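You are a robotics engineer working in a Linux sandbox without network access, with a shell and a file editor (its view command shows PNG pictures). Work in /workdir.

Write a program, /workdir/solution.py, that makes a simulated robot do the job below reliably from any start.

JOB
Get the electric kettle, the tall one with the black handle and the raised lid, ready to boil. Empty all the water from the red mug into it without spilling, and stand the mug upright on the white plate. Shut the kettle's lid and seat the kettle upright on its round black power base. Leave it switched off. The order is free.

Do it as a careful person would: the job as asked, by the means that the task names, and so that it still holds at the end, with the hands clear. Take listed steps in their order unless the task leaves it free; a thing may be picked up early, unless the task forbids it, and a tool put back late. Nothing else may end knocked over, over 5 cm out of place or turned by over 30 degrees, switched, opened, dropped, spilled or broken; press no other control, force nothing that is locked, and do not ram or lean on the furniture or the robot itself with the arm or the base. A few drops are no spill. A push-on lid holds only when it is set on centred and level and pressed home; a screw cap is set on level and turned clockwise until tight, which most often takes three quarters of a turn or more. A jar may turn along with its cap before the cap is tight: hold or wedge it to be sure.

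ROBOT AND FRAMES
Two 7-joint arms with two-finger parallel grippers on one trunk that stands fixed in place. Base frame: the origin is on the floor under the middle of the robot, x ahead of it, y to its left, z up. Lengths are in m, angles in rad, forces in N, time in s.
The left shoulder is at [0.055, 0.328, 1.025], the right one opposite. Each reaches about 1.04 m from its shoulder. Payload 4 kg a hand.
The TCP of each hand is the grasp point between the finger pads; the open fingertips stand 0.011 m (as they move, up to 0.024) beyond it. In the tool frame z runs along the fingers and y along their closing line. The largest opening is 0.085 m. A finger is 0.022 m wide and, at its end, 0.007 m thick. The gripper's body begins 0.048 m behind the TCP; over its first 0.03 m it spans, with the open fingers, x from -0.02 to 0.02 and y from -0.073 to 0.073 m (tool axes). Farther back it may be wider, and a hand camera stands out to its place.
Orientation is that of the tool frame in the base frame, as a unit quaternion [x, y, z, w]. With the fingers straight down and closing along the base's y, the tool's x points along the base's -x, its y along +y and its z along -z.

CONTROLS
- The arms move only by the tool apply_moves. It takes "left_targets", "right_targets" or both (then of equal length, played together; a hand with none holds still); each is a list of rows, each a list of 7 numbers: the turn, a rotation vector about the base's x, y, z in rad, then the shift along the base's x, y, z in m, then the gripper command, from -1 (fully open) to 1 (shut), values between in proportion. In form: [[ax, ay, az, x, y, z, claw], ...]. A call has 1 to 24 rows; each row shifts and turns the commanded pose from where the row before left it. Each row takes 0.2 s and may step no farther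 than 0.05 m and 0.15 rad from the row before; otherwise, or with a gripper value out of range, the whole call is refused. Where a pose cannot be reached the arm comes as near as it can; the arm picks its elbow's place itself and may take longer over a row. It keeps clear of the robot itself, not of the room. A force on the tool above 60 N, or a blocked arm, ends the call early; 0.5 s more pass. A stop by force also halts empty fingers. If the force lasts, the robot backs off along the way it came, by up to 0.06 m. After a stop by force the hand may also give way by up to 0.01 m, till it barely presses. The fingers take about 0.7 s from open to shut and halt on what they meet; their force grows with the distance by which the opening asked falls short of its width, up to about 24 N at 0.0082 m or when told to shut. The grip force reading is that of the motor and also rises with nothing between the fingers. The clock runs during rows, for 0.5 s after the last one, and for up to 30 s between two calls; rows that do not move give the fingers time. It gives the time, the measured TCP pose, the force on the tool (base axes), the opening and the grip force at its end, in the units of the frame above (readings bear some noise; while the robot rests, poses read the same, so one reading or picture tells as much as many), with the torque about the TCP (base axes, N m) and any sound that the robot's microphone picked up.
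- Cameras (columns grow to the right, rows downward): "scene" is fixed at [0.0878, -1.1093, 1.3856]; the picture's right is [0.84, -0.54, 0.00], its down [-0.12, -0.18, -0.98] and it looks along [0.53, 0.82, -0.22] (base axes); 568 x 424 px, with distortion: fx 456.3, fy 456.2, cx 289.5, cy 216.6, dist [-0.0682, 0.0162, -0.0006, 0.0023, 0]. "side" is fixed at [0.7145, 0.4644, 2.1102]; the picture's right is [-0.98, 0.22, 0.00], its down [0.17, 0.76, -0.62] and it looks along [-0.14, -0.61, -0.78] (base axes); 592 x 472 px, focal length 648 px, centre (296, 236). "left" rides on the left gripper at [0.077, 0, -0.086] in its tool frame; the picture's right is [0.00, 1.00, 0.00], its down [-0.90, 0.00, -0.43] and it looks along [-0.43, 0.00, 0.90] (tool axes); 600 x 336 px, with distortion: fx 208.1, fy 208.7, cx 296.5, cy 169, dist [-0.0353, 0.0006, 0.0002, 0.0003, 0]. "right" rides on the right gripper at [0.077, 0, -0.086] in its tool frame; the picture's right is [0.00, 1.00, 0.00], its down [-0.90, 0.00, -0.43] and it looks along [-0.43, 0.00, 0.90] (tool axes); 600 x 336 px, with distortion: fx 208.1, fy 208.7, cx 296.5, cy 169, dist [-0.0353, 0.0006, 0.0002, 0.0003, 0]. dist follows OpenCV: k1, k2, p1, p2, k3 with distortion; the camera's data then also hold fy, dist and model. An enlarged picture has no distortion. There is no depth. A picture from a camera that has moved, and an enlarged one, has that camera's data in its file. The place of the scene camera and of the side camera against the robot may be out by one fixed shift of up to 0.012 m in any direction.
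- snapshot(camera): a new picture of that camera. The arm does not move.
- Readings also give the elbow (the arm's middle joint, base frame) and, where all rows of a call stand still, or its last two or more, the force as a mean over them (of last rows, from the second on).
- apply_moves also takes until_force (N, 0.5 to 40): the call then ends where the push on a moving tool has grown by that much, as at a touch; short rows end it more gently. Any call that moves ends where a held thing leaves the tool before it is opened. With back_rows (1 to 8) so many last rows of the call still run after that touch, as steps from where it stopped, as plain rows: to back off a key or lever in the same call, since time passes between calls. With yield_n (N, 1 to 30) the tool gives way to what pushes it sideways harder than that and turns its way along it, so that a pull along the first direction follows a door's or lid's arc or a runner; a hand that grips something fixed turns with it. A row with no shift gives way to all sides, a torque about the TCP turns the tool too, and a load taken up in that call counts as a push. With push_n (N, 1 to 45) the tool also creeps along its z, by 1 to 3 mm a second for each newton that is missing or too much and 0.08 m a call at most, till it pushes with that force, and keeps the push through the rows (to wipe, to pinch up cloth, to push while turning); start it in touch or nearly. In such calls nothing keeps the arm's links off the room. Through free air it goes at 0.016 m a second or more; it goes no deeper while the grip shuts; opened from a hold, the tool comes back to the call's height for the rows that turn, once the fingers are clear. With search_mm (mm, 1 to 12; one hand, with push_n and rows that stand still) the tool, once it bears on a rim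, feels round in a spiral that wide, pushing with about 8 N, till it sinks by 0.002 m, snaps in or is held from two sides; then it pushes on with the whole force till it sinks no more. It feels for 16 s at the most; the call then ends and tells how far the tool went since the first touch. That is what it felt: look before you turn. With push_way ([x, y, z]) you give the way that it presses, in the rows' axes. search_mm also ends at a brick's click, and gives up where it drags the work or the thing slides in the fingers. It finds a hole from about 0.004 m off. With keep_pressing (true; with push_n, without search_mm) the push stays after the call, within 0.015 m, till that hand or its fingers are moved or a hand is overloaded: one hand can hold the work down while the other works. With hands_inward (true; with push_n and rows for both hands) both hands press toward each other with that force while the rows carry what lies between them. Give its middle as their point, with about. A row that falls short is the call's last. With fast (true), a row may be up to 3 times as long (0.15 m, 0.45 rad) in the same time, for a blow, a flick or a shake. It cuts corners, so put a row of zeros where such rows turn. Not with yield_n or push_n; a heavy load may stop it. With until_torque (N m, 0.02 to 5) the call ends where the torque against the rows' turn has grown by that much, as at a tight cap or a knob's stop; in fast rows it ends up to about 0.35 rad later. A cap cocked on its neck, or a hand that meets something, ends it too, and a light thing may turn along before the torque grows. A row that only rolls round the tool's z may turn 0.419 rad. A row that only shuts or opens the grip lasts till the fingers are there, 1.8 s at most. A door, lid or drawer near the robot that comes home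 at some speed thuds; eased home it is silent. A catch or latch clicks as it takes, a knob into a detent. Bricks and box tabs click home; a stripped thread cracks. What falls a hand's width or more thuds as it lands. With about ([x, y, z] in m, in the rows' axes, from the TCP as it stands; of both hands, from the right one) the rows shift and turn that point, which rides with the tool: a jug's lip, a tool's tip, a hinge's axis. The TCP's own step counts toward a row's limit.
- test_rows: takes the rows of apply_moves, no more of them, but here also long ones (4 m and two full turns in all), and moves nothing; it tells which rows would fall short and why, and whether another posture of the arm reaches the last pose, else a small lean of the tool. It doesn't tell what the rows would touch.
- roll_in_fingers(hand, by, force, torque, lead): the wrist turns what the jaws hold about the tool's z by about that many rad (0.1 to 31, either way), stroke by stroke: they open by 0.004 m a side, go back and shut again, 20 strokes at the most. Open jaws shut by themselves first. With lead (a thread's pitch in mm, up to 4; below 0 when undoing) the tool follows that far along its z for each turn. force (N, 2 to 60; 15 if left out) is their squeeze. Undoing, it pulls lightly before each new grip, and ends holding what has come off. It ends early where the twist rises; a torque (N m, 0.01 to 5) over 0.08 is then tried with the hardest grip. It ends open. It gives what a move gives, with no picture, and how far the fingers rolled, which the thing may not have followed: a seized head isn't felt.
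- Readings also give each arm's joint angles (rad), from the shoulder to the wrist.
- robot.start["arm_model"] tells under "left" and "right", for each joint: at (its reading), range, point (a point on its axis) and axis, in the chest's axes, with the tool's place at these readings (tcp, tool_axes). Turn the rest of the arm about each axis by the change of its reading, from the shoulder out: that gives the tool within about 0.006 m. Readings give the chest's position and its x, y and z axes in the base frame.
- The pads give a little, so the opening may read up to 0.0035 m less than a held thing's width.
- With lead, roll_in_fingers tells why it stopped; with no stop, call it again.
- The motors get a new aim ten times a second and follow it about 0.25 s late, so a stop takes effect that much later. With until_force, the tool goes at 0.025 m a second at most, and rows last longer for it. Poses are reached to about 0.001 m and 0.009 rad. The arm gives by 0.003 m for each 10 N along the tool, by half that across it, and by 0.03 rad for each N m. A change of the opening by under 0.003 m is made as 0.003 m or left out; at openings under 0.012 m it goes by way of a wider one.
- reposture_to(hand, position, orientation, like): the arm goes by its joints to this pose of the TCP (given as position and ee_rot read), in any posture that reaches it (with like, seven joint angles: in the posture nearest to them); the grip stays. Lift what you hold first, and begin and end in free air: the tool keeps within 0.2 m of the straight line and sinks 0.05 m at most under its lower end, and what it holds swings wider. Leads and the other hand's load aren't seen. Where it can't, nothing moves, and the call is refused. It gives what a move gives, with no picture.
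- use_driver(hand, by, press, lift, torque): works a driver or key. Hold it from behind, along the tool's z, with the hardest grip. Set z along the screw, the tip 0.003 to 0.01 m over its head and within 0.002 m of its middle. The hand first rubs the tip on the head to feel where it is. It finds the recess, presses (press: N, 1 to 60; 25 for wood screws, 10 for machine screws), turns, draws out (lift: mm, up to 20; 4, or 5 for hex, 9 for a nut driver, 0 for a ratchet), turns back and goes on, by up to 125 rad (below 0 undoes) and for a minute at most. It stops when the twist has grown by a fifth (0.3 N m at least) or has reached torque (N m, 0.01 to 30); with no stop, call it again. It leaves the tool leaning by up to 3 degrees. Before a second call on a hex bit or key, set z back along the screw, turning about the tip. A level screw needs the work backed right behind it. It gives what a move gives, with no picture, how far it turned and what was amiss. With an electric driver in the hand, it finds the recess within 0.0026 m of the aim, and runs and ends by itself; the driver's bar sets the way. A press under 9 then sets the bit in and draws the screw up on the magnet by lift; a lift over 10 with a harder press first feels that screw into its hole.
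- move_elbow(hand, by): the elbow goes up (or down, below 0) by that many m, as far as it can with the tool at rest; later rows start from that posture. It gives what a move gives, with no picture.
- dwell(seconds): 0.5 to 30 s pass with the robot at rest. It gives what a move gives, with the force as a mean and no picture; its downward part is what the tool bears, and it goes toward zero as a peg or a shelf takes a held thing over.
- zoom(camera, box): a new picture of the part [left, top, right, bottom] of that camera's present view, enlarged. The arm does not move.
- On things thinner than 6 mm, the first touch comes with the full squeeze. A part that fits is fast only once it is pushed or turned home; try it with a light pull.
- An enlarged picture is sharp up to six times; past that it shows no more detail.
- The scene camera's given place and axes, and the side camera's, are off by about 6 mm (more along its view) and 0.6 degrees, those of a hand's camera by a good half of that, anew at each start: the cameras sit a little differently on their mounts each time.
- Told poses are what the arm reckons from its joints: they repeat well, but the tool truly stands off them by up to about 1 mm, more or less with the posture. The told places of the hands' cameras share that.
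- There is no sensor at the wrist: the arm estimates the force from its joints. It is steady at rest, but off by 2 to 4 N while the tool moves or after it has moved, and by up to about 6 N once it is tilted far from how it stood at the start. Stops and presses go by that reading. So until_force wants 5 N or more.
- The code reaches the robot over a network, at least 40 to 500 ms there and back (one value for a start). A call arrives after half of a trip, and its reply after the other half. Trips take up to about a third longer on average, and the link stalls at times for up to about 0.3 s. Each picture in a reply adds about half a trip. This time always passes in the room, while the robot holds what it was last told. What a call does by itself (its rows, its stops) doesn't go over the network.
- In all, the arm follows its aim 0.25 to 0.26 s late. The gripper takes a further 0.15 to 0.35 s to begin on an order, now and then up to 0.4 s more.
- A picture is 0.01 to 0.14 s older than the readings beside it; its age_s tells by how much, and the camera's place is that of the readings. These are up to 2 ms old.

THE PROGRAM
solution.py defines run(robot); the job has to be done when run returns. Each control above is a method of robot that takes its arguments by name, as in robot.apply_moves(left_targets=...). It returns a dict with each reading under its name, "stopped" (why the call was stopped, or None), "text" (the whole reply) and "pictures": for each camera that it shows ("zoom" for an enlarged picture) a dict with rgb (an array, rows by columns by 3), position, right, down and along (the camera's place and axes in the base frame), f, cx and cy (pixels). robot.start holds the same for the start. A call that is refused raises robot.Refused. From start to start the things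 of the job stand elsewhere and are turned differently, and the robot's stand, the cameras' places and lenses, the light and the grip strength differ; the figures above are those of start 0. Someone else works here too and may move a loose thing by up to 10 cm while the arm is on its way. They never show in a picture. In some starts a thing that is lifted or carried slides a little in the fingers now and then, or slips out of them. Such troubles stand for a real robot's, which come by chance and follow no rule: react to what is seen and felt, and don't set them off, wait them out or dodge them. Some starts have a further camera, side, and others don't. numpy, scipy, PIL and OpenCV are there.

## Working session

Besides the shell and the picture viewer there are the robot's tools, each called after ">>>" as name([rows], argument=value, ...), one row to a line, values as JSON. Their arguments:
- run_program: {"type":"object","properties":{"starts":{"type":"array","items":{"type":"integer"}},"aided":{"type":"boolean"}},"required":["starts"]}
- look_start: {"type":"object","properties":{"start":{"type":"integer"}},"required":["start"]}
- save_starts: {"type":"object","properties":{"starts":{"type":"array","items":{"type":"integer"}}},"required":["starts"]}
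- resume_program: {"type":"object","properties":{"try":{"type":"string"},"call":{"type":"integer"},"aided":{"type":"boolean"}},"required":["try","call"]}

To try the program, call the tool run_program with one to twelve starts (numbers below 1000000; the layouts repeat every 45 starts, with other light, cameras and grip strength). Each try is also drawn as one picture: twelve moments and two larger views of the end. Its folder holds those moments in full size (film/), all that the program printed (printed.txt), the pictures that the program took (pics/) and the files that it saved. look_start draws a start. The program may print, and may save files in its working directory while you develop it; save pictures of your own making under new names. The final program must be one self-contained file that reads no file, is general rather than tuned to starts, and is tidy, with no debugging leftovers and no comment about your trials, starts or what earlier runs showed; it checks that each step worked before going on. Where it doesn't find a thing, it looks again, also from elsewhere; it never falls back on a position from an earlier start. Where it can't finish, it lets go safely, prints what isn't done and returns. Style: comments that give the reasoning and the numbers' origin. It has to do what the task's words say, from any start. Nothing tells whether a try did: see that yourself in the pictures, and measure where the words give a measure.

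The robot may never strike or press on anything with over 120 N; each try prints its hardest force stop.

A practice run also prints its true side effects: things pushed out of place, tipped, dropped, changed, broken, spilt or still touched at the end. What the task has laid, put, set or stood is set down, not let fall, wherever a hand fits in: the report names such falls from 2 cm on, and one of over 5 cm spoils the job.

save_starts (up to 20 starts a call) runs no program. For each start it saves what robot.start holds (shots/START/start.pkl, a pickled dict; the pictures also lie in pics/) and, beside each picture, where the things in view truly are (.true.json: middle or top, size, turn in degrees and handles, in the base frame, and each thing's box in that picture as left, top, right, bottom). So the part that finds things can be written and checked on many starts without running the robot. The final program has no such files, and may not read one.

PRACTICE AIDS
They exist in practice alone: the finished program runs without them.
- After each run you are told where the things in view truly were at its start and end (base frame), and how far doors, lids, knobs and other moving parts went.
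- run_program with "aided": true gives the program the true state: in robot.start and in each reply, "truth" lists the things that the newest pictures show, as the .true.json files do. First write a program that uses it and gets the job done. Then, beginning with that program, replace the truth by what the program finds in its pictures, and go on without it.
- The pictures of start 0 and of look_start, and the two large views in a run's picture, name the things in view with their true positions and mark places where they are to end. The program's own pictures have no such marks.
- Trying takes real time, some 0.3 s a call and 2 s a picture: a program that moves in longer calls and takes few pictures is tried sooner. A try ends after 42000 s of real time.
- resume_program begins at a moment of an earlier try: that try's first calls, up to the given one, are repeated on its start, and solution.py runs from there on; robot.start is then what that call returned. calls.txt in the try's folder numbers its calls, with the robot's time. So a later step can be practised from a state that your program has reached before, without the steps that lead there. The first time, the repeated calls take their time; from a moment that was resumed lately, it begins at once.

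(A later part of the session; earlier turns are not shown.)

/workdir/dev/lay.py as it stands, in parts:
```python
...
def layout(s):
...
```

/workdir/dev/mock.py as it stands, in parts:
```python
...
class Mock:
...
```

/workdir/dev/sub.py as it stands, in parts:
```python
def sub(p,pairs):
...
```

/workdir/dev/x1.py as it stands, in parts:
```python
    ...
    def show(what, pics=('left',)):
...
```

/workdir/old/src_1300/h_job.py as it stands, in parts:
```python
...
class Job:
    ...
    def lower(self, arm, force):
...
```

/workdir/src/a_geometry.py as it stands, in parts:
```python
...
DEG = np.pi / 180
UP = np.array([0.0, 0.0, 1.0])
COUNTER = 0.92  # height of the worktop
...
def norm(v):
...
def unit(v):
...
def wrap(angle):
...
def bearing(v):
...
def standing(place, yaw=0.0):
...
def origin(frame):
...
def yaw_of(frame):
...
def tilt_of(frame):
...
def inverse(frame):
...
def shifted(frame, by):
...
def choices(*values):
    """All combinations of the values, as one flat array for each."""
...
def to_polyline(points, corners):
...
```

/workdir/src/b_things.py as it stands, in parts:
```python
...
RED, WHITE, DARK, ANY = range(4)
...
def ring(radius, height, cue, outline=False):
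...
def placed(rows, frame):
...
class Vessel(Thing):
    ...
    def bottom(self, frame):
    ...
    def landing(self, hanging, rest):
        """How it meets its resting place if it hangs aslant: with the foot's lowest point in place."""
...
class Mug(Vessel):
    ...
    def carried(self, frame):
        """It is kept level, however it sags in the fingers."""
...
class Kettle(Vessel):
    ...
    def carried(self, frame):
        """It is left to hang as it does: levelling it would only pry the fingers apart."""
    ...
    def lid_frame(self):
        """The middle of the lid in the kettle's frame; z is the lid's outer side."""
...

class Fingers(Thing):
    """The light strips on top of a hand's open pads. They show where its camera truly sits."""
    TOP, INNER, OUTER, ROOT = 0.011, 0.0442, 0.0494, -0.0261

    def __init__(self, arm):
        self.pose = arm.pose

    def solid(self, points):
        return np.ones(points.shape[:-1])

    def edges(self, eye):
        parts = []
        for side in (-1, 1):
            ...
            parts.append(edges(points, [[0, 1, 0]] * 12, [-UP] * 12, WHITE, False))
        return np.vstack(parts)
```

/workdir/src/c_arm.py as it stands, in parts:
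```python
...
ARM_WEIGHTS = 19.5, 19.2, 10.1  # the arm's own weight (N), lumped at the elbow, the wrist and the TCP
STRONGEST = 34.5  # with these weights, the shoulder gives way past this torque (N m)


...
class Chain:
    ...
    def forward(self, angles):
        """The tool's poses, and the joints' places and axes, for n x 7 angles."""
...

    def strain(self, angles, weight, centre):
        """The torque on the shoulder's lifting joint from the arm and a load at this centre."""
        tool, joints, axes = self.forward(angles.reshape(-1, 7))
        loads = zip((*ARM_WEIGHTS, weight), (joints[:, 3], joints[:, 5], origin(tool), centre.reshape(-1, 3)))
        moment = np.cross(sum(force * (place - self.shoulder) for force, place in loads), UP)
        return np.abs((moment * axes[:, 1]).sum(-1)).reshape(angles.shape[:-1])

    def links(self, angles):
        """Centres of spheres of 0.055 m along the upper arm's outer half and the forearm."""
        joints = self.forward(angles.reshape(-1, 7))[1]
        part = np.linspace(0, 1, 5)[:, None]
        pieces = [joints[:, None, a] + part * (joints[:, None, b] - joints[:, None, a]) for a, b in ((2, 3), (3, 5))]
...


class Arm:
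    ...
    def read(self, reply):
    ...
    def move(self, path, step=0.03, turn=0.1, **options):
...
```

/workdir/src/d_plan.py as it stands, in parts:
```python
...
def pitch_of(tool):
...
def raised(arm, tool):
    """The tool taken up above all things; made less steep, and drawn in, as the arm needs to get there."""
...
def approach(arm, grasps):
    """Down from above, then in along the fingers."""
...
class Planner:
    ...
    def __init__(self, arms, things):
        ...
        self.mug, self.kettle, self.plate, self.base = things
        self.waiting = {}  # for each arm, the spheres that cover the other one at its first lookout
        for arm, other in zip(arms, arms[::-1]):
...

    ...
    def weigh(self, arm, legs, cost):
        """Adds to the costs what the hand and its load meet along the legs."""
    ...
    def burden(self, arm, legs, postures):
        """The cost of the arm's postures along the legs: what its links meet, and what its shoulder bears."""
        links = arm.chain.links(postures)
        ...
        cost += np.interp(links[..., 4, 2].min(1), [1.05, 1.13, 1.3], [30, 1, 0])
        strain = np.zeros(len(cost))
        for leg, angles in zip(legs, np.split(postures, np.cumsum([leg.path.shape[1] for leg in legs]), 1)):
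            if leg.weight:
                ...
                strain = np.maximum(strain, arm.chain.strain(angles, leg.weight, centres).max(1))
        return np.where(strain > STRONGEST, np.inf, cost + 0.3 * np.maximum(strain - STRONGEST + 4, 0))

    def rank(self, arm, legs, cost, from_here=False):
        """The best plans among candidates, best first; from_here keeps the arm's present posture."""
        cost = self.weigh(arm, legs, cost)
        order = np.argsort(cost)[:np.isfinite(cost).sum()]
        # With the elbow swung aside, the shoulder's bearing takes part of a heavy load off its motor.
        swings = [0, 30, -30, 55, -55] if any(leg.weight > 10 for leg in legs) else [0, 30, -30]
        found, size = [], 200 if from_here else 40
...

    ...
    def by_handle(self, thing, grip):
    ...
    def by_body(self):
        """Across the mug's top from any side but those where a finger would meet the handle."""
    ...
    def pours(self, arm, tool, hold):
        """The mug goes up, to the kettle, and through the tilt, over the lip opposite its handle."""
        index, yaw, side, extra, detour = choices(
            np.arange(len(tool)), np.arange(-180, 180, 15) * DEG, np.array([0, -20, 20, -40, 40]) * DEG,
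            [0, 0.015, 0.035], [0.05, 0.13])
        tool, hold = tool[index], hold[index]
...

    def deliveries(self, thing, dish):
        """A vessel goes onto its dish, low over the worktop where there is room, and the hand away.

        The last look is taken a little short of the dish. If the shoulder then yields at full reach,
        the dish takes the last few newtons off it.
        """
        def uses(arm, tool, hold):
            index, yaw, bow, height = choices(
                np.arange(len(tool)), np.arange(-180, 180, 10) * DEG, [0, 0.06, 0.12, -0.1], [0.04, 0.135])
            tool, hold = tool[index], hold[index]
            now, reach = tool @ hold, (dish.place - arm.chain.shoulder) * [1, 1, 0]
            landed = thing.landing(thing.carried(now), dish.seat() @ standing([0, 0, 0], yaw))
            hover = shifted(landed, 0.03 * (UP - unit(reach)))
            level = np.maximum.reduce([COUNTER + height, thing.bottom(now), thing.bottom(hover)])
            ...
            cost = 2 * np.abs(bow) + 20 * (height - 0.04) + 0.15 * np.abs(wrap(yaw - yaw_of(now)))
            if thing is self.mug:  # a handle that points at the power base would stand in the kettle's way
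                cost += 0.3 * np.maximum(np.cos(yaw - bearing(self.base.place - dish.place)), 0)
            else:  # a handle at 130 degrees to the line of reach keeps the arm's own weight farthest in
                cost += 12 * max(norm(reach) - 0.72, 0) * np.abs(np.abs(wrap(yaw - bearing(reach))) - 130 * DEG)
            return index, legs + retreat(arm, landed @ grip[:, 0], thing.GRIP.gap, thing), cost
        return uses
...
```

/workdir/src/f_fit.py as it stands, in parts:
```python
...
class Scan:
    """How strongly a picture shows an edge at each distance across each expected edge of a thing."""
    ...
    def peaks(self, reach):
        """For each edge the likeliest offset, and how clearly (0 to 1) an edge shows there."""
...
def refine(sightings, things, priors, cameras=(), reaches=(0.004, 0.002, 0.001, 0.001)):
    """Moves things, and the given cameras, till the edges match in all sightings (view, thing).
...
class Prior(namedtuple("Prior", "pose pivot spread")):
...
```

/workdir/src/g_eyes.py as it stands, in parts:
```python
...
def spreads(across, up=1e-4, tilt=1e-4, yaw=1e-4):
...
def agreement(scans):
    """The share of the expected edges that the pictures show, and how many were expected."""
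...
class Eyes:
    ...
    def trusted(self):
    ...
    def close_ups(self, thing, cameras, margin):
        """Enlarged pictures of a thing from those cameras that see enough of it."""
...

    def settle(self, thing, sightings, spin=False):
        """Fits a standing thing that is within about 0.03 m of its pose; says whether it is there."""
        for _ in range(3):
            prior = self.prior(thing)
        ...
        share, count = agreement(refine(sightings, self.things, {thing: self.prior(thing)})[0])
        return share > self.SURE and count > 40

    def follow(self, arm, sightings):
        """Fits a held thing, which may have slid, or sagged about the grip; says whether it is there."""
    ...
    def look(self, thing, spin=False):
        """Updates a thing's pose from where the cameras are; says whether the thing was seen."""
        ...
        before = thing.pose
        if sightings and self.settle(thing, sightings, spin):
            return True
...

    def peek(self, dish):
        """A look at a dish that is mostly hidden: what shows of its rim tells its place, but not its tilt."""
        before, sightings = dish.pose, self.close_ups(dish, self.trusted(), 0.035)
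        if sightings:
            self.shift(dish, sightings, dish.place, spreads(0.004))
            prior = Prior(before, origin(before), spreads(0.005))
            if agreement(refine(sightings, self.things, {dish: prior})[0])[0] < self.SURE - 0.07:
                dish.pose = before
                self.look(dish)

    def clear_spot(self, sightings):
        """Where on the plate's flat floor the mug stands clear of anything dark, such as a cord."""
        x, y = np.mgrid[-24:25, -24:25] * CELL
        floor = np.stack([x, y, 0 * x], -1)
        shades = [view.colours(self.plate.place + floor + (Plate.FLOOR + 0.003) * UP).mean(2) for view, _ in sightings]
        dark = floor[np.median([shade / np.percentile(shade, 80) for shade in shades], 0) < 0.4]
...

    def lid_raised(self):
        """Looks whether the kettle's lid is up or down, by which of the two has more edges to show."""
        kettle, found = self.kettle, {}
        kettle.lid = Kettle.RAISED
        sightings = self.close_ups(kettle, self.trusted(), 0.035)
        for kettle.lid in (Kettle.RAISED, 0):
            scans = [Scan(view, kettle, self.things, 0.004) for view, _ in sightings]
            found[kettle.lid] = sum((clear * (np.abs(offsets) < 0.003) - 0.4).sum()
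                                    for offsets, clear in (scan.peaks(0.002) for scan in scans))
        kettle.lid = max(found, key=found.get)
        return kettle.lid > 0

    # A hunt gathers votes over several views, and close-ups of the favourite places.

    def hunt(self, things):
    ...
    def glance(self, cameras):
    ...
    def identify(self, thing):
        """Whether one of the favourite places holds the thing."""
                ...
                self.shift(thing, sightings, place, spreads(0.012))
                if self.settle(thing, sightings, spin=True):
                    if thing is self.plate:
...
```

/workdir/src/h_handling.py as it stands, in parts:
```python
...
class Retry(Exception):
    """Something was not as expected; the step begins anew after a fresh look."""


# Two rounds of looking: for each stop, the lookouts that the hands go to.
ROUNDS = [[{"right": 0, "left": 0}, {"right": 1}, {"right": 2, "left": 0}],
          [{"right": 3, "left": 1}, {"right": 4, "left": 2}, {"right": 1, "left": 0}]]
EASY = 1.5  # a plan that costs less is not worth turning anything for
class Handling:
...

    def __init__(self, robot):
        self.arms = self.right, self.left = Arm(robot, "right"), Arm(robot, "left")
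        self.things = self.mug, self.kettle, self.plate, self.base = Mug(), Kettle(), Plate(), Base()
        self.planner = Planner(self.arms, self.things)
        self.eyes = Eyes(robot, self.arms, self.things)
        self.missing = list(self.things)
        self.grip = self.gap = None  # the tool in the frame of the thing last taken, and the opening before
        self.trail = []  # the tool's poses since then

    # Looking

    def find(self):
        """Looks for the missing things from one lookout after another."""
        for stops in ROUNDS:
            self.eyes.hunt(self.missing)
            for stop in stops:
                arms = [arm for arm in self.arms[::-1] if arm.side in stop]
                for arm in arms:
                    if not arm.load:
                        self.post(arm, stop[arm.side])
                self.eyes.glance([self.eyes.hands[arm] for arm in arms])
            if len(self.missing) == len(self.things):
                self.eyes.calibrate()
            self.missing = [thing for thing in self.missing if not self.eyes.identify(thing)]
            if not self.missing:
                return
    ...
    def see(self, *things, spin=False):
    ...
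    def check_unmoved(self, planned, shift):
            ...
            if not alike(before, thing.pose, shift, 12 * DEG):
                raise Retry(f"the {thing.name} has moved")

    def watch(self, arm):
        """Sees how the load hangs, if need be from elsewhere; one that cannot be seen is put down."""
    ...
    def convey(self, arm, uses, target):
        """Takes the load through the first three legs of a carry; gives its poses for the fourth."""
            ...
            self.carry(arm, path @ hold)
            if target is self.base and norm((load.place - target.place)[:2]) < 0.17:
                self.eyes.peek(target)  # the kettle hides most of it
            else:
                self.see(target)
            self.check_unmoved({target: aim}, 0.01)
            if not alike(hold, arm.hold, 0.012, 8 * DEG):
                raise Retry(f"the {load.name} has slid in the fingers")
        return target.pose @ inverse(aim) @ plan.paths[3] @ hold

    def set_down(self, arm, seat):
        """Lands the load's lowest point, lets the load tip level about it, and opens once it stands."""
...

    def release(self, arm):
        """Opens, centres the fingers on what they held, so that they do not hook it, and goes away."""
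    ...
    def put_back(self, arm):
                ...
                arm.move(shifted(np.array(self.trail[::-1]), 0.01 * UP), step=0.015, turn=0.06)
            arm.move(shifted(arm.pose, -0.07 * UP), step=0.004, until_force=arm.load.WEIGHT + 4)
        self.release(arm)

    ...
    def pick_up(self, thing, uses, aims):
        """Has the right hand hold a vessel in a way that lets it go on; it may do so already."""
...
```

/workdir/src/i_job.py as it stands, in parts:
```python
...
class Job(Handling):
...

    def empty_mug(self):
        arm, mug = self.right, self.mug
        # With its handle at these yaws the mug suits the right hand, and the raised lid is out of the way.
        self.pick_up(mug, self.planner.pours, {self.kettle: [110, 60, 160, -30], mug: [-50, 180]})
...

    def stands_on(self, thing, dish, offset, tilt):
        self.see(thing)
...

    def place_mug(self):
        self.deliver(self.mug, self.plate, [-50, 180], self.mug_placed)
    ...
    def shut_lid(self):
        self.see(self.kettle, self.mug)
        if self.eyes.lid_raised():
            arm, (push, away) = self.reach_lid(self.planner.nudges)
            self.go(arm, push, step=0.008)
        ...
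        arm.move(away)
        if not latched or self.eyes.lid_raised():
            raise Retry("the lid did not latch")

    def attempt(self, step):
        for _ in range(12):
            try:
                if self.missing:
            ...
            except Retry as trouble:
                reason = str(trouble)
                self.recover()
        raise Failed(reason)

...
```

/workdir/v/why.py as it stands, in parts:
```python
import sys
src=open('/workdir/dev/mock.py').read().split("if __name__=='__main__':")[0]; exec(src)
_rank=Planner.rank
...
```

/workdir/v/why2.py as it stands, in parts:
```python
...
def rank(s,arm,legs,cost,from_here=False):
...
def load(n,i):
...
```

```bash
cd /workdir && cat > v/tl.py <<'E'
import json,glob,pickle,re,os,numpy as np
for n in range(45):
    T={}
    for f in glob.glob(f'/workdir/shots/{n}/**/*.true.json',recursive=True):
        j=json.load(open(f)); j=j if isinstance(j,list) else j.get('things',j)
        for t in j: T[t['name']]=t
    b=T.get('kettle base'); p=T.get('side plate')
    if b and (b['tilt']>1 or p['tilt']>0): print(n,'tilt',b['tilt'],'z',b['centre'][2],'d plate %.3f'%np.hypot(*(np.array(b['centre'])-p['centre'])[:2]),'plate tilt',p['tilt'])
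for d in sorted(glob.glob('/workdir/runs/02[234]_start*')):
    if not os.path.exists(d+'/log.pkl'): continue
    L,V=pickle.load(open(d+'/log.pkl','rb')); T=L[-1]['T']; T0=[e['T'] for e in L if 'kettle base' in e['T']][0]
    if T0['kettle base']['tilt']>1: print(d[14:],'base',T0['kettle base']['tilt'],'->',T['kettle base']['tilt'],'kettle',T['electric kettle']['tilt'],T['electric kettle']['centre'])
E
python3 v/tl.py
```

```text
1 tilt 6 z 0.939 d plate 0.203 plate tilt 0
7 tilt 171 z 0.944 d plate 0.335 plate tilt 0
13 tilt 5 z 0.937 d plate 0.239 plate tilt 0
15 tilt 9 z 0.942 d plate 0.323 plate tilt 0
18 tilt 5 z 0.937 d plate 0.272 plate tilt 0
20 tilt 3 z 0.935 d plate 0.247 plate tilt 0
23 tilt 177 z 0.935 d plate 0.255 plate tilt 0
28 tilt 2 z 0.934 d plate 0.300 plate tilt 0
31 tilt 2 z 0.934 d plate 0.251 plate tilt 0
36 tilt 10 z 0.943 d plate 0.145 plate tilt 0
38 tilt 169 z 0.947 d plate 0.338 plate tilt 0
39 tilt 10 z 0.942 d plate 0.247 plate tilt 0
022_start1 base 6 -> 6 kettle 6 [0.702, -0.398, 1.055]
022_start13 base 5 -> 5 kettle 0 [0.52, -0.02, 1.031]
022_start20 base 3 -> 0 kettle 0 [0.766, -0.414, 1.047]
022_start36 base 10 -> 0 kettle 87 [0.665, 0.159, 0.975]
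022_start7 base 171 -> 174 kettle 6 [0.748, -0.344, 1.063]
  File "/workdir/v/tl.py", line 11, in <module>
    L,V=pickle.load(open(d+'/log.pkl','rb')); T=L[-1]['T']; T0=[e['T'] for e in L if 'kettle base' in e['T']][0]
                                                ~^^^^
IndexError: list index out of range
```

```bash
cd /workdir && cat dev/lay.py; python3 - <<'E'
import sys; sys.path.insert(0,'dev')
from lay import layout
import numpy as np
np.set_printoptions(precision=3,suppress=True)
for n in range(45):
    L=layout(n); d=L['M'][:2]-L['K'][:2]
    print(n,'K',L['K'][:2],'%4.0f'%np.degrees(L['ky']),'M',L['M'][:2],'%4.0f'%np.degrees(L['my']),'d %.3f'%np.hypot(*d),'P',np.array(L['P'][:2]),'B',np.array(L['B'][:2]),'o',np.array(L['o'][:2]))
E
ls shots/37 shots/37/pics
```

```text
import sys; sys.path.insert(0,'/workdir/dev')
from tab import truth
import numpy as np
def hd(a): return np.array([np.cos(a),np.sin(a),0])
def layout(s):
    T=truth(s); o=None
    for n,off in (('insulating tape',(0,0)),('screw dish',(.12,.2)),('gas union',(.02,.35)),('cross-head screwdriver',(-.05,.56))):
        if n in T: o=np.array(T[n]['centre'][:2])-off; break
    m,k,p,b=[T[n] for n in ['mug','electric kettle','side plate','kettle base']]
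    my,ky=np.radians(m['yaw']),np.radians(k['yaw'])
    M=np.array(m['centre'])-0.0182*hd(my); K=np.array(k['centre'])-0.032*hd(ky); M[2]=K[2]=0.92
    return dict(o=o,M=M,my=my,K=K,ky=ky,P=np.array(p['centre']),B=np.array(b['centre']),bt=b['tilt'])
if __name__=='__main__':
  import cv2
  im=np.full((1000,1400,3),255,np.uint8)
  def uv(p): return (int(500-p[1]*900),int(550-p[0]*900))
  for s in range(45):
    L=layout(s); o=L['o']
    f=lambda v:'(%5.2f %5.2f)'%tuple(v[:2])
    print(s,'o',f(o),'M',f(L['M']),int(np.degrees(L['my'])),'K',f(L['K']),int(np.degrees(L['ky'])),'P',f(L['P']),'B',f(L['B']),L['bt'])
    for n,c,r in (('M',(0,0,255),.039),('K',(0,160,0),.066),('P',(255,0,0),.1),('B',(0,0,0),.078)):
        cv2.circle(im,uv(L[n][:2]-o),int(r*900),c,1); cv2.putText(im,str(s),uv(L[n][:2]-o),0,0.4,c,1)
  cv2.line(im,uv((.44,.5)),uv((.44,-1)),(0,0,0),2); cv2.line(im,uv((-.15,.5)),uv((-.15,-1)),(0,0,0),2)
  cv2.circle(im,uv((.13,-.85)),6,(255,0,255),-1); cv2.circle(im,uv((.35,-.17)),90,(255,0,255),2)
  cv2.imwrite('/workdir/v/a.png',im[100:800,500:])
0 K [ 0.661 -0.083] -170 M [ 0.507 -0.274]  126 d 0.245 P [ 0.567 -0.514] B [ 0.828 -0.568] o [0.6  0.12]
1 K [ 0.569 -0.027] -167 M [ 0.483 -0.197] -165 d 0.191 P [ 0.511 -0.388] B [ 0.713 -0.412] o [0.55 0.17]
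2 K [0.567 0.005]  153 M [ 0.527 -0.167]  -28 d 0.177 P [ 0.563 -0.471] B [ 0.68  -0.615] o [0.6  0.17]
3 K [ 0.639 -0.003]  162 M [ 0.472 -0.207]  -20 d 0.264 P [ 0.496 -0.469] B [ 0.759 -0.49 ] o [0.55 0.17]
4 K [ 0.55  -0.061]   23 M [ 0.57  -0.232]  -84 d 0.173 P [ 0.569 -0.555] B [ 0.793 -0.346] o [0.6  0.12]
5 K [0.609 0.033]   80 M [ 0.618 -0.143]  -86 d 0.177 P [ 0.636 -0.393] B [ 0.939 -0.388] o [0.7  0.22]
6 K [ 0.566 -0.052]   20 M [ 0.532 -0.268]   -6 d 0.219 P [ 0.534 -0.458] B [ 0.767 -0.614] o [0.6  0.12]
7 K [ 0.585 -0.124]   73 M [ 0.466 -0.393] -141 d 0.294 P [ 0.524 -0.624] B [ 0.733 -0.362] o [0.55 0.07]
8 K [ 0.48  -0.257]    5 M [ 0.471 -0.459] -138 d 0.202 P [ 0.436 -0.734] B [ 0.76  -0.835] o [ 0.5  -0.08]
9 K [0.588 0.018] -105 M [ 0.499 -0.264]    3 d 0.296 P [ 0.557 -0.507] B [ 0.803 -0.379] o [0.6  0.17]
10 K [ 0.6   -0.026]   14 M [ 0.504 -0.193]   25 d 0.193 P [ 0.552 -0.497] B [ 0.788 -0.521] o [0.6  0.17]
11 K [ 0.658 -0.021]  113 M [ 0.514 -0.195] -122 d 0.225 P [ 0.552 -0.466] B [ 0.84  -0.334] o [0.6  0.17]
12 K [0.602 0.017]  159 M [ 0.517 -0.208]   15 d 0.240 P [ 0.56  -0.478] B [ 0.806 -0.522] o [0.6  0.17]
13 K [ 0.554 -0.003]  -94 M [ 0.532 -0.244]  -95 d 0.242 P [ 0.514 -0.522] B [ 0.711 -0.387] o [0.55 0.12]
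14 K [ 0.565 -0.013]  159 M [ 0.545 -0.244]  147 d 0.231 P [ 0.603 -0.442] B [ 0.931 -0.565] o [0.6  0.17]
15 K [ 0.623 -0.023]  123 M [ 0.444 -0.245]   90 d 0.286 P [ 0.476 -0.476] B [ 0.765 -0.332] o [0.55 0.17]
16 K [ 0.575 -0.073]  124 M [ 0.558 -0.276]  108 d 0.205 P [ 0.547 -0.462] B [ 0.795 -0.531] o [0.6  0.12]
17 K [ 0.641 -0.019]  140 M [ 0.517 -0.234]  -62 d 0.248 P [ 0.564 -0.495] B [ 0.826 -0.559] o [0.6  0.17]
18 K [ 0.615 -0.022]    9 M [ 0.589 -0.268]   49 d 0.247 P [ 0.71  -0.486] B [ 0.841 -0.248] o [0.7  0.22]
19 K [ 0.575 -0.054]  -45 M [ 0.526 -0.285]   -5 d 0.236 P [ 0.549 -0.519] B [ 0.881 -0.627] o [0.6  0.12]
20 K [0.548 0.015]   -7 M [ 0.562 -0.296]   70 d 0.311 P [ 0.579 -0.531] B [ 0.774 -0.38 ] o [0.6  0.17]
21 K [ 0.592 -0.   ]  -83 M [ 0.503 -0.312]  175 d 0.324 P [ 0.566 -0.551] B [ 0.907 -0.599] o [0.55 0.12]
22 K [0.635 0.02 ]   78 M [ 0.665 -0.174]   78 d 0.196 P [ 0.622 -0.338] B [ 0.891 -0.393] o [0.7  0.22]
23 K [ 0.622 -0.009] -107 M [ 0.542 -0.379]  129 d 0.378 P [ 0.648 -0.597] B [ 0.815 -0.404] o [0.6  0.12]
24 K [ 0.587 -0.082]   29 M [ 0.473 -0.279]  103 d 0.228 P [ 0.511 -0.579] B [ 0.798 -0.621] o [0.55 0.12]
25 K [0.602 0.007]  -88 M [ 0.461 -0.031]   88 d 0.146 P [ 0.521 -0.491] B [ 0.786 -0.505] o [0.55 0.17]
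26 K [0.579 0.043]  -87 M [ 0.487 -0.233]   42 d 0.291 P [ 0.501 -0.494] B [ 0.762 -0.548] o [0.55 0.17]
27 K [0.62  0.011]  172 M [ 0.489 -0.216]  102 d 0.261 P [ 0.515 -0.518] B [ 0.72  -0.473] o [0.55 0.17]
28 K [0.657 0.03 ]   74 M [ 0.584 -0.165]   20 d 0.209 P [ 0.647 -0.356] B [ 0.909 -0.503] o [0.7  0.22]
29 K [ 0.55  -0.112]  -16 M [ 0.5   -0.363]   65 d 0.256 P [ 0.552 -0.643] B [ 0.797 -0.486] o [0.6  0.02]
30 K [0.643 0.066]  -10 M [ 0.676 -0.124]  -99 d 0.192 P [ 0.638 -0.405] B [ 0.885 -0.441] o [0.7  0.22]
31 K [0.646 0.087]  -96 M [ 0.601 -0.189]  -14 d 0.279 P [ 0.648 -0.395] B [ 0.898 -0.369] o [0.7  0.22]
32 K [ 0.57  -0.094] -174 M [ 0.53 -0.23]  -90 d 0.142 P [ 0.567 -0.429] B [ 0.794 -0.502] o [0.6  0.12]
33 K [0.625 0.028] -173 M [ 0.454 -0.2  ]   50 d 0.285 P [ 0.5   -0.511] B [ 0.787 -0.55 ] o [0.55 0.17]
34 K [0.674 0.031]  138 M [ 0.636 -0.188]  -16 d 0.222 P [ 0.636 -0.492] B [ 0.932 -0.375] o [0.7  0.22]
35 K [ 0.564 -0.09 ]   88 M [ 0.526 -0.259]   34 d 0.173 P [ 0.554 -0.455] B [ 0.831 -0.542] o [0.6  0.12]
36 K [0.654 0.07 ] -120 M [ 0.665 -0.195]  131 d 0.265 P [ 0.682 -0.476] B [ 0.825 -0.451] o [0.7  0.22]
37 K [ 0.574 -0.22 ]   96 M [ 0.71  -0.212]   94 d 0.136 P [ 0.612 -0.656] B [ 0.895 -0.474] o [ 0.65 -0.03]
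38 K [ 0.592 -0.007] -101 M [ 0.478 -0.282] -174 d 0.298 P [ 0.615 -0.582] B [ 0.721 -0.261] o [0.55 0.12]
39 K [0.58 0.02]  -90 M [ 0.457 -0.073]  -90 d 0.154 P [ 0.509 -0.326] B [ 0.756 -0.326] o [0.55 0.17]
40 K [0.619 0.04 ]  -24 M [ 0.62  -0.141]  -82 d 0.181 P [ 0.649 -0.387] B [ 0.882 -0.363] o [0.7  0.22]
41 K [0.669 0.018] -180 M [ 0.6   -0.158]   19 d 0.189 P [ 0.654 -0.366] B [ 0.937 -0.31 ] o [0.7  0.22]
42 K [ 0.533 -0.128]   39 M [ 0.506 -0.326] -162 d 0.200 P [ 0.52 -0.52] B [ 0.745 -0.583] o [0.55 0.07]
43 K [ 0.606 -0.036]  166 M [ 0.546 -0.227]    8 d 0.200 P [ 0.561 -0.501] B [ 0.843 -0.541] o [0.6  0.12]
44 K [ 0.629 -0.075]   47 M [ 0.53 -0.23]  -90 d 0.184 P [ 0.55  -0.439] B [ 0.788 -0.52 ] o [0.6  0.12]
shots/37:
pics
start.pkl

shots/37/pics:
000_left.json
000_left.png
000_left.true.json
000_right.json
000_right.png
000_right.true.json
000_scene.json
000_scene.png
000_scene.true.json
000_side.json
000_side.png
000_side.true.json
```

```bash
cd /workdir && cat > v/t37.py <<'E'
import sys
src=open('/workdir/dev/mock.py').read().split("if __name__=='__main__':")[0]; exec(src)
R=Mock(37,0); R.stage=''; j=Job(R)
for a in j.arms: a.move(raised(a,a.pose),step=.04)
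j.find(); P=j.planner; m,k=j.mug,j.kettle
for ky in (96,150,-150,-90,40):
  k.pose=standing(k.place,ky*DEG); print('kettle',ky)
  for arm in j.arms:
    for g,nm in ((P.by_body(),'body'),(P.by_handle(m,m.GRIP),'handle')):
        legs=approach(arm,g); pl=P.rank(arm,legs,g.costs)
        print(' ',arm.side,nm,len(pl),[(round(float(p.cost),1),int(bearing(p.paths[1][-1][:3,2])/DEG),int(pitch_of(p.paths[1][-1])/DEG)) for p in pl[:40:8]])
E
python3 v/t37.py
```

```text
kettle 96
  right body 0 []
  right handle 0 []
  left body 0 []
  left handle 0 []
kettle 150
  right body 0 []
  right handle 0 []
  left body 0 []
  left handle 0 []
kettle -150
  right body 0 []
  right handle 0 []
  left body 0 []
  left handle 0 []
kettle -90
  right body 0 []
  right handle 0 []
  left body 0 []
  left handle 0 []
kettle 40
  right body 0 []
  right handle 0 []
  left body 0 []
  left handle 0 []
```

View /workdir/shots/37/pics/000_side.png

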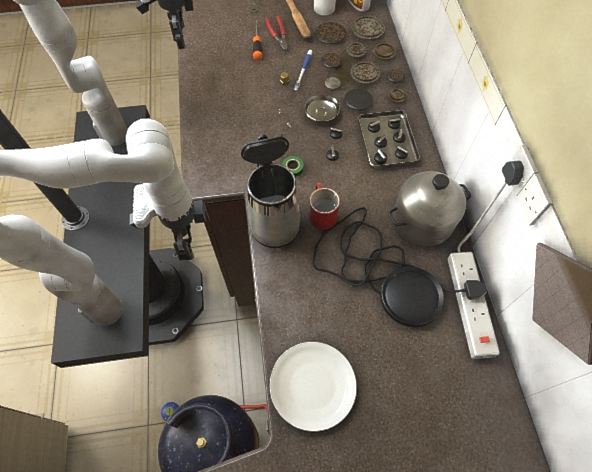

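```bash
cd /workdir && python3 - <<'E'
import pickle,numpy as np
for n,ids in (('024_start2',[98,100,101,129,133]),('024_start1',[83,85,86,110,111])):
    L,V=pickle.load(open(f'runs/{n}/log.pkl','rb'))
    for i in ids:
        T=L[i]['T']; k,b,l=T['electric kettle'],T['kettle base'],T.get('kettle lid'); y=np.radians(k['yaw'])
        print(n,i,L[i]['thing'],'kettle',k['centre'],k['tilt'],'foot',(np.array(k['centre'][:2])-.032*np.array([np.cos(y),np.sin(y)])).round(3),'base',b['centre'],b['tilt'])
E
```

```text
024_start2 98 kettle kettle [0.707, -0.606, 1.068] 6 foot [ 0.686 -0.631] base [0.68, -0.615, 0.931] 0
024_start2 100 kettle kettle [0.698, -0.588, 1.047] 0 foot [ 0.676 -0.611] base [0.68, -0.614, 0.931] 0
024_start2 101 power base kettle [0.698, -0.588, 1.047] 0 foot [ 0.676 -0.611] base [0.68, -0.614, 0.931] 0
024_start2 129 kettle kettle [0.705, -0.59, 1.047] 0 foot [ 0.682 -0.612] base [0.68, -0.614, 0.931] 0
024_start2 133 kettle kettle [0.705, -0.59, 1.047] 0 foot [ 0.682 -0.612] base [0.68, -0.614, 0.931] 0
024_start1 83 kettle kettle [0.708, -0.38, 1.073] 7 foot [ 0.731 -0.402] base [0.713, -0.411, 0.939] 6
024_start1 85 kettle kettle [0.71, -0.406, 1.056] 4 foot [ 0.731 -0.43 ] base [0.723, -0.416, 0.937] 5
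024_start1 86 power base kettle [0.71, -0.406, 1.056] 4 foot [ 0.731 -0.43 ] base [0.723, -0.416, 0.937] 5
024_start1 110 kettle kettle [0.713, -0.403, 1.053] 4 foot [ 0.736 -0.426] base [0.728, -0.42, 0.936] 4
024_start1 111 power base kettle [0.713, -0.403, 1.053] 4 foot [ 0.736 -0.426] base [0.728, -0.42, 0.936] 4
```

```bash
cd /workdir
cat > v/ed1.py <<'E'
exec(open('dev/sub.py').read())
sub('src/b_things.py',[
('''class Fingers(Thing):
    """The light strips on top of a hand's open pads. They show where its camera truly sits."""
''','''class Spot(Thing):
    """A free place on the worktop."""
    name = "worktop"

    def __init__(self, place):
        self.pose = standing(place)

    def seat(self):
        return self.pose


class Outline(Thing):
    """Edges that are looked for on their own, and that hide nothing."""

    def solid(self, points):
        return np.ones(points.shape[:-1])


class RaisedLid(Outline):
    """The part of the raised lid's rim that stands well clear of the kettle."""

    def __init__(self, kettle):
        self.pose = kettle.pose @ kettle.lid_frame()

    def edges(self, eye):
        rim = ring(0.057, 0, ANY)
        return rim[(rim[:, 0] > -0.043) & (rim[:, 0] < 0.03)]


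class Fingers(Outline):
    """The light strips on top of a hand's open pads. They show where its camera truly sits."""
'''),
('''        self.pose = arm.pose

    def solid(self, points):
        return np.ones(points.shape[:-1])

''','''        self.pose = arm.pose

'''),
('''        return np.vstack(parts)
''','''        return np.vstack(parts)

'''),
])
sub('src/c_arm.py',[
('''STRONGEST = 34.5  # with these weights, the shoulder gives way past this torque (N m)
''','''SHOULDER_TORQUE, WRIST_TORQUE = 34.5, 7.9  # reckoned with these weights, the motors give way past this (N m)
'''),
(('''    def strain(self''','''    def links(self'''),'''    def strain(self, angles, weight, centre):
        """The share of its strength that the most burdened joint needs for the arm and a load at this centre."""
        tool, joints, axes = self.forward(angles.reshape(-1, 7))
        loads = list(zip((*ARM_WEIGHTS, weight), (joints[:, 3], joints[:, 5], origin(tool), centre.reshape(-1, 3))))
        shares = []
        for i, limit, borne in ((1, SHOULDER_TORQUE, loads), (4, WRIST_TORQUE, loads[2:]), (5, WRIST_TORQUE, loads[2:])):
            moment = np.cross(sum(force * (place - joints[:, i]) for force, place in borne), UP)
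            shares.append(np.abs((moment * axes[:, i]).sum(-1)) / limit)
        return np.max(shares, 0).reshape(angles.shape[:-1])

'''),
])
sub('src/d_plan.py',[
('''        self.waiting = {}  # for each arm''','''        self.whim = 0.0  # how far chance may upset the ranking, so that a plan that has failed is not made again
        self.random = np.random.default_rng(0)
        self.waiting = {}  # for each arm'''),
('''what its links meet, and what its shoulder bears."""''','''what its links meet, and what its joints must do."""'''),
('''        strain = np.zeros(len(cost))
''','''        # Where the wrist is nearly straight its joints race, and the robot may take another way than this one.
        cost += 3 * np.maximum(np.abs(np.diff(postures, axis=1)).max((1, 2)) - 0.55, 0)
        strain = np.zeros(len(cost))
'''),
('''        return np.where(strain > STRONGEST, np.inf, cost + 0.3 * np.maximum(strain - STRONGEST + 4, 0))
''','''        return cost + np.interp(strain, [0.9, 0.97, 1, 1.08], [0, 0.7, 2.5, 20], right=np.inf)
'''),
('''        cost = self.weigh(arm, legs, cost)
        order''','''        cost = self.weigh(arm, legs, cost + self.whim * self.random.random(len(cost)))
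        order'''),
('''        # With the elbow swung aside, the shoulder's bearing takes part of a heavy load off its motor.
''','''        # With the elbow swung aside, the joints' bearings take part of a heavy load off their motors.
'''),
('''        index, yaw, side, extra, detour = choices(
            np.arange(len(tool)), np.arange(-180, 180, 15) * DEG, np.array([0, -20, 20, -40, 40]) * DEG,
''','''        step = 15 if len(tool) > 1 else 5  # with a single hold there is time for a finer choice
        index, yaw, side, extra, detour = choices(
            np.arange(len(tool)), np.arange(-180, 180, step) * DEG, np.array([0, -20, 20, -40, 40]) * DEG,
'''),
('''        The last look is taken a little short of the dish. If the shoulder then yields at full reach,
        the dish takes the last few newtons off it.
        """
        def uses(arm, tool, hold):
            index, yaw, bow, height = choices(
                np.arange(len(tool)), np.arange(-180, 180, 10) * DEG, [0, 0.06, 0.12, -0.1], [0.04, 0.135])
            tool, hold = tool[index], hold[index]
            now, reach = tool @ hold, (dish.place - arm.chain.shoulder) * [1, 1, 0]
''','''        The last look may be taken a little short of a far dish. If the shoulder then yields at full reach,
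        the dish takes the last few newtons off it.
        """
        def uses(arm, tool, hold):
            reach = (dish.place - arm.chain.shoulder) * [1, 1, 0]
            index, yaw, bow, height, short = choices(
                np.arange(len(tool)), np.arange(-180, 180, 10) * DEG, [0, 0.06, 0.12, -0.1], [0.04, 0.135],
                [0, 0.03] if norm(reach) > 0.8 else [0])
            tool, hold = tool[index], hold[index]
            now = tool @ hold
'''),
('''shifted(landed, 0.03 * (UP - unit(reach)))''','''shifted(landed, 0.03 * UP - short[:, None] * unit(reach))'''),
('''            if thing is self.mug:  # a handle that points at the power base would stand in the kettle's way
                cost += 0.3 * np.maximum(np.cos(yaw - bearing(self.base.place - dish.place)), 0)
''','''            if thing is self.mug:  # a handle that points at a near power base would stand in the kettle's way
                to_base = self.base.place - dish.place
                cost += np.interp(norm(to_base), [0.16, 0.22], [5, 0.3]) * np.maximum(np.cos(yaw - bearing(to_base)), 0)
'''),
('''                cost += 12 * max(norm(reach) - 0.72, 0) * np.abs(np.abs(wrap(yaw - bearing(reach))) - 130 * DEG)
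''','''                awry = np.abs(np.abs(wrap(yaw - bearing(reach))) - 130 * DEG)
                cost += max(norm(reach) - 0.72, 0) * (12 * awry + 100 * (0.03 - short))
'''),
])
sub('src/g_eyes.py',[
('''    def settle(self, thing, sightings, spin=False):
        """Fits a standing thing that is within about 0.03 m of its pose; says whether it is there."""
''','''    def settle(self, thing, sightings, spin=False):
        """Fits a standing thing that is within about 0.03 m of its pose; gives the share of its edges that show."""
'''),
('''        return share > self.SURE and count > 40

''','''        return share if count > 40 else 0

    def revisit(self, dish, sightings):
        """The same for a dish. A vessel may hide most of it, and a fit to the rest drifts easily;
        so it keeps its pose unless another one is clearly better.
        """
        before, fixed = dish.pose, Prior(dish.pose, dish.place, spreads(1e-4))
        kept = agreement(refine(sightings, self.things, {dish: fixed}, reaches=(0.001,))[0])[0] + 0.08
        moved = self.settle(dish, sightings)
        if moved < kept:
            dish.pose = before
        return max(kept, moved)

'''),
(('''        if sightings and self.settle(thing, sightings, spin):''','''    def clear_spot'''),'''        if sightings:
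            share = self.revisit(thing, sightings) if thing.HANDLE is None else self.settle(thing, sightings, spin)
            if share > self.SURE:
                return True
        self.hunt([thing])
        self.glance(self.trusted())
        if self.identify(thing):
            return True
        thing.pose = before
        return False

'''),
(('''    def lid_raised(self):''','''    # A hunt gathers'''),'''    def lid_raised(self):
        """Looks whether the lid is up. Over half of its outline shows then; by chance, a third may."""
        kettle, others = self.kettle, [self.mug]
        kettle.lid = Kettle.RAISED
        scans = [Scan(view, RaisedLid(kettle), others, 0.004) for view, _ in self.close_ups(kettle, self.trusted(), 0.035)]
        shown = [value for scan in scans for offsets, clear in [scan.peaks(0.002)] for value in clear * (abs(offsets) < 0.003)]
        if sum(shown) <= 0.46 * len(shown):
            kettle.lid = 0
        return kettle.lid > 0

'''),
('''if self.settle(thing, sightings, spin=True):''','''if self.settle(thing, sightings, spin=True) > self.SURE:'''),
])
sub('src/h_handling.py',[
('''    """Something was not as expected; the step begins anew after a fresh look."""
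''','''    """Something was not as expected; the step begins anew after a fresh look."""


class Changed(Retry):
    """The plan was not at fault: a thing has moved or slid."""
'''),
('''raise Retry(f"the {thing.name} has moved")''','''raise Changed(f"the {thing.name} has moved")'''),
('''raise Retry(f"the {load.name} has slid in the fingers")''','''raise Changed(f"the {load.name} has slid in the fingers")'''),
('''            if target is self.base and norm((load.place - target.place)[:2]) < 0.17:
                self.eyes.peek(target)  # the kettle hides most of it
            else:
                self.see(target)
''','''            if target in self.things:
                self.see(target)
'''),
(('''    def set_down(self''','''    def release(self'''),'''    def lower(self, arm, path):
        """Follows a path down till the load stands; says whether it does."""
        weight, hanging = arm.load.WEIGHT, arm.force[2]
        stopped = arm.move(path, step=0.003, until_force=weight + 4)
        for _ in range(5):  # after such a stop the hand gives way, and so takes up part of the weight again
            if stopped and arm.force[2] < hanging + weight - 5:
                arm.move(shifted(arm.pose, -0.003 * UP))
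        return bool(stopped) or arm.force[2] > hanging + max(weight - 5, 4)

    def set_down(self, arm, seat):
        """Lands the load's lowest point, lets the load tip level about it, and opens once it stands."""
        thing = arm.load
        rest = seat @ standing([0, 0, 0], yaw_of(thing.pose))
        arm.move(shifted(thing.landing(thing.carried(thing.pose), rest), 0.015 * UP) @ inverse(arm.hold), step=0.006)
        self.watch(arm)
        landed = thing.landing(thing.pose, rest) @ inverse(arm.hold)
        level = shifted(landed, origin(rest @ inverse(arm.hold)) - origin(landed))
        # The arm springs back by up to 1 mm for each N that it is relieved of.
        if not self.lower(arm, [shifted(landed, 0.005 * UP), landed, level, shifted(level, -0.035 * UP)]):
            raise Retry(f"the {thing.name} met nothing to stand on")
        self.release(arm)

'''),
('''            arm.move(shifted(arm.pose, -0.07 * UP), step=0.004, until_force=arm.load.WEIGHT + 4)
''','''            self.lower(arm, shifted(arm.pose, (COUNTER - 0.04 - arm.load.bottom(arm.load.pose)) * UP))
'''),
])
sub('src/i_job.py',[
('''    def empty_mug(self):
        arm, mug = self.right, self.mug
''','''    def __init__(self, robot):
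        super().__init__(robot)
        self.placed = set()  # the vessels that have been seen to stand well

    def deliver(self, thing, dish, aims, done):
        if self.right.load or not done():
            uses = self.planner.deliveries(thing, dish)
            self.pick_up(thing, uses, {thing: aims})
            self.convey(self.right, uses, dish)
            self.set_down(self.right, dish.seat())
            if not done():
                raise Retry(f"the {thing.name} does not stand well on the {dish.name}")

    def mug_in_reach(self):
        """The hand needs about 0.05 m beside the kettle to get at a mug behind it."""
        self.see(self.mug, self.kettle)
        sight = np.array([self.right.chain.shoulder * [1, 1, 0] + COUNTER * UP, self.mug.place])
        return to_polyline(self.kettle.place, sight) > Kettle.RADIUS + 0.045

    def empty_mug(self):
        arm, mug = self.right, self.mug
        if arm.load is not mug:  # between two things that stand on it, the worktop is sure to go on
            beside_plate = self.plate.place + 0.23 * unit((self.kettle.place - self.plate.place) * [1, 1, 0])
            self.deliver(self.kettle, Spot(beside_plate), [110, -70], self.mug_in_reach)
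'''),
(('''    def stands_on(self''','''    def place_mug(self'''),'''    def stands_on(self, thing, dish, offset):
        """Whether a vessel stands level with its dish and this near to its place on it."""
        self.see(thing, dish)
        on_seat = inverse(dish.seat()) @ thing.pose
        # With a foot on the base's rim the kettle leans by 3 degrees; a base that lies on its cord may rock.
        tilt = 2.5 * DEG if dish is self.base and tilt_of(dish.pose) < 1.5 * DEG else 9 * DEG
        slack = 1.5 if thing in self.placed else 1  # so that noise does not undo an earlier verdict
        if norm(origin(on_seat)[:2]) < slack * offset and tilt_of(on_seat) < slack * tilt:
            self.placed.add(thing)
            return True
        return False

    def mug_placed(self):
        return self.stands_on(self.mug, self.plate, 0.03)

    def kettle_seated(self):
        return self.stands_on(self.kettle, self.base, 0.008)

'''),
('''        if self.eyes.lid_raised():
            arm, (push''','''        if self.kettle.lid:
            arm, (push'''),
('''        if not latched or self.eyes.lid_raised():
            raise Retry("the lid did not latch")
''','''        if not touched:
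            self.kettle.lid = Kettle.RAISED
        if not latched:
            raise Retry("the lid did not latch")
'''),
('''        for _ in range(12):
''','''        self.planner.whim = 0
        for _ in range(12):
'''),
('''                reason = str(trouble)
''','''                reason = str(trouble)
                self.planner.whim += 0 if isinstance(trouble, Changed) else 0.4
'''),
])
E
cat dev/sub.py; python3 v/ed1.py && dev/build.sh && grep -n "peek\|STRONGEST" src/*.py dev/*.py
```

```text
def sub(p,pairs):
    s=open(p).read()
    for a,b in pairs:
        if isinstance(a,tuple):
            i=s.index(a[0]); j=s.index(a[1],i) if a[1] else len(s); s=s[:i]+b+s[j:]
        else:
            assert s.count(a)==1,(p,a,s.count(a)); s=s.replace(a,b)
    open(p,'w').write(s)
dev/mock.py:110:    def peek(s,t): s.look(t)
dev/wrap.py:54:            say('  ', name, a[0].name, 'ok' if out or name == 'peek' else 'NOT SEEN', 'a%.2f/%d' % tuple(LAST), err(a[0]), extra, '%.1fs' % (_time.process_time() - c), '#%d' % (len(LOG) - 1))
dev/wrap.py:59:for n in ('look', 'peek', 'identify', 'lid_raised', 'glance', 'calibrate'): logged(n)
```

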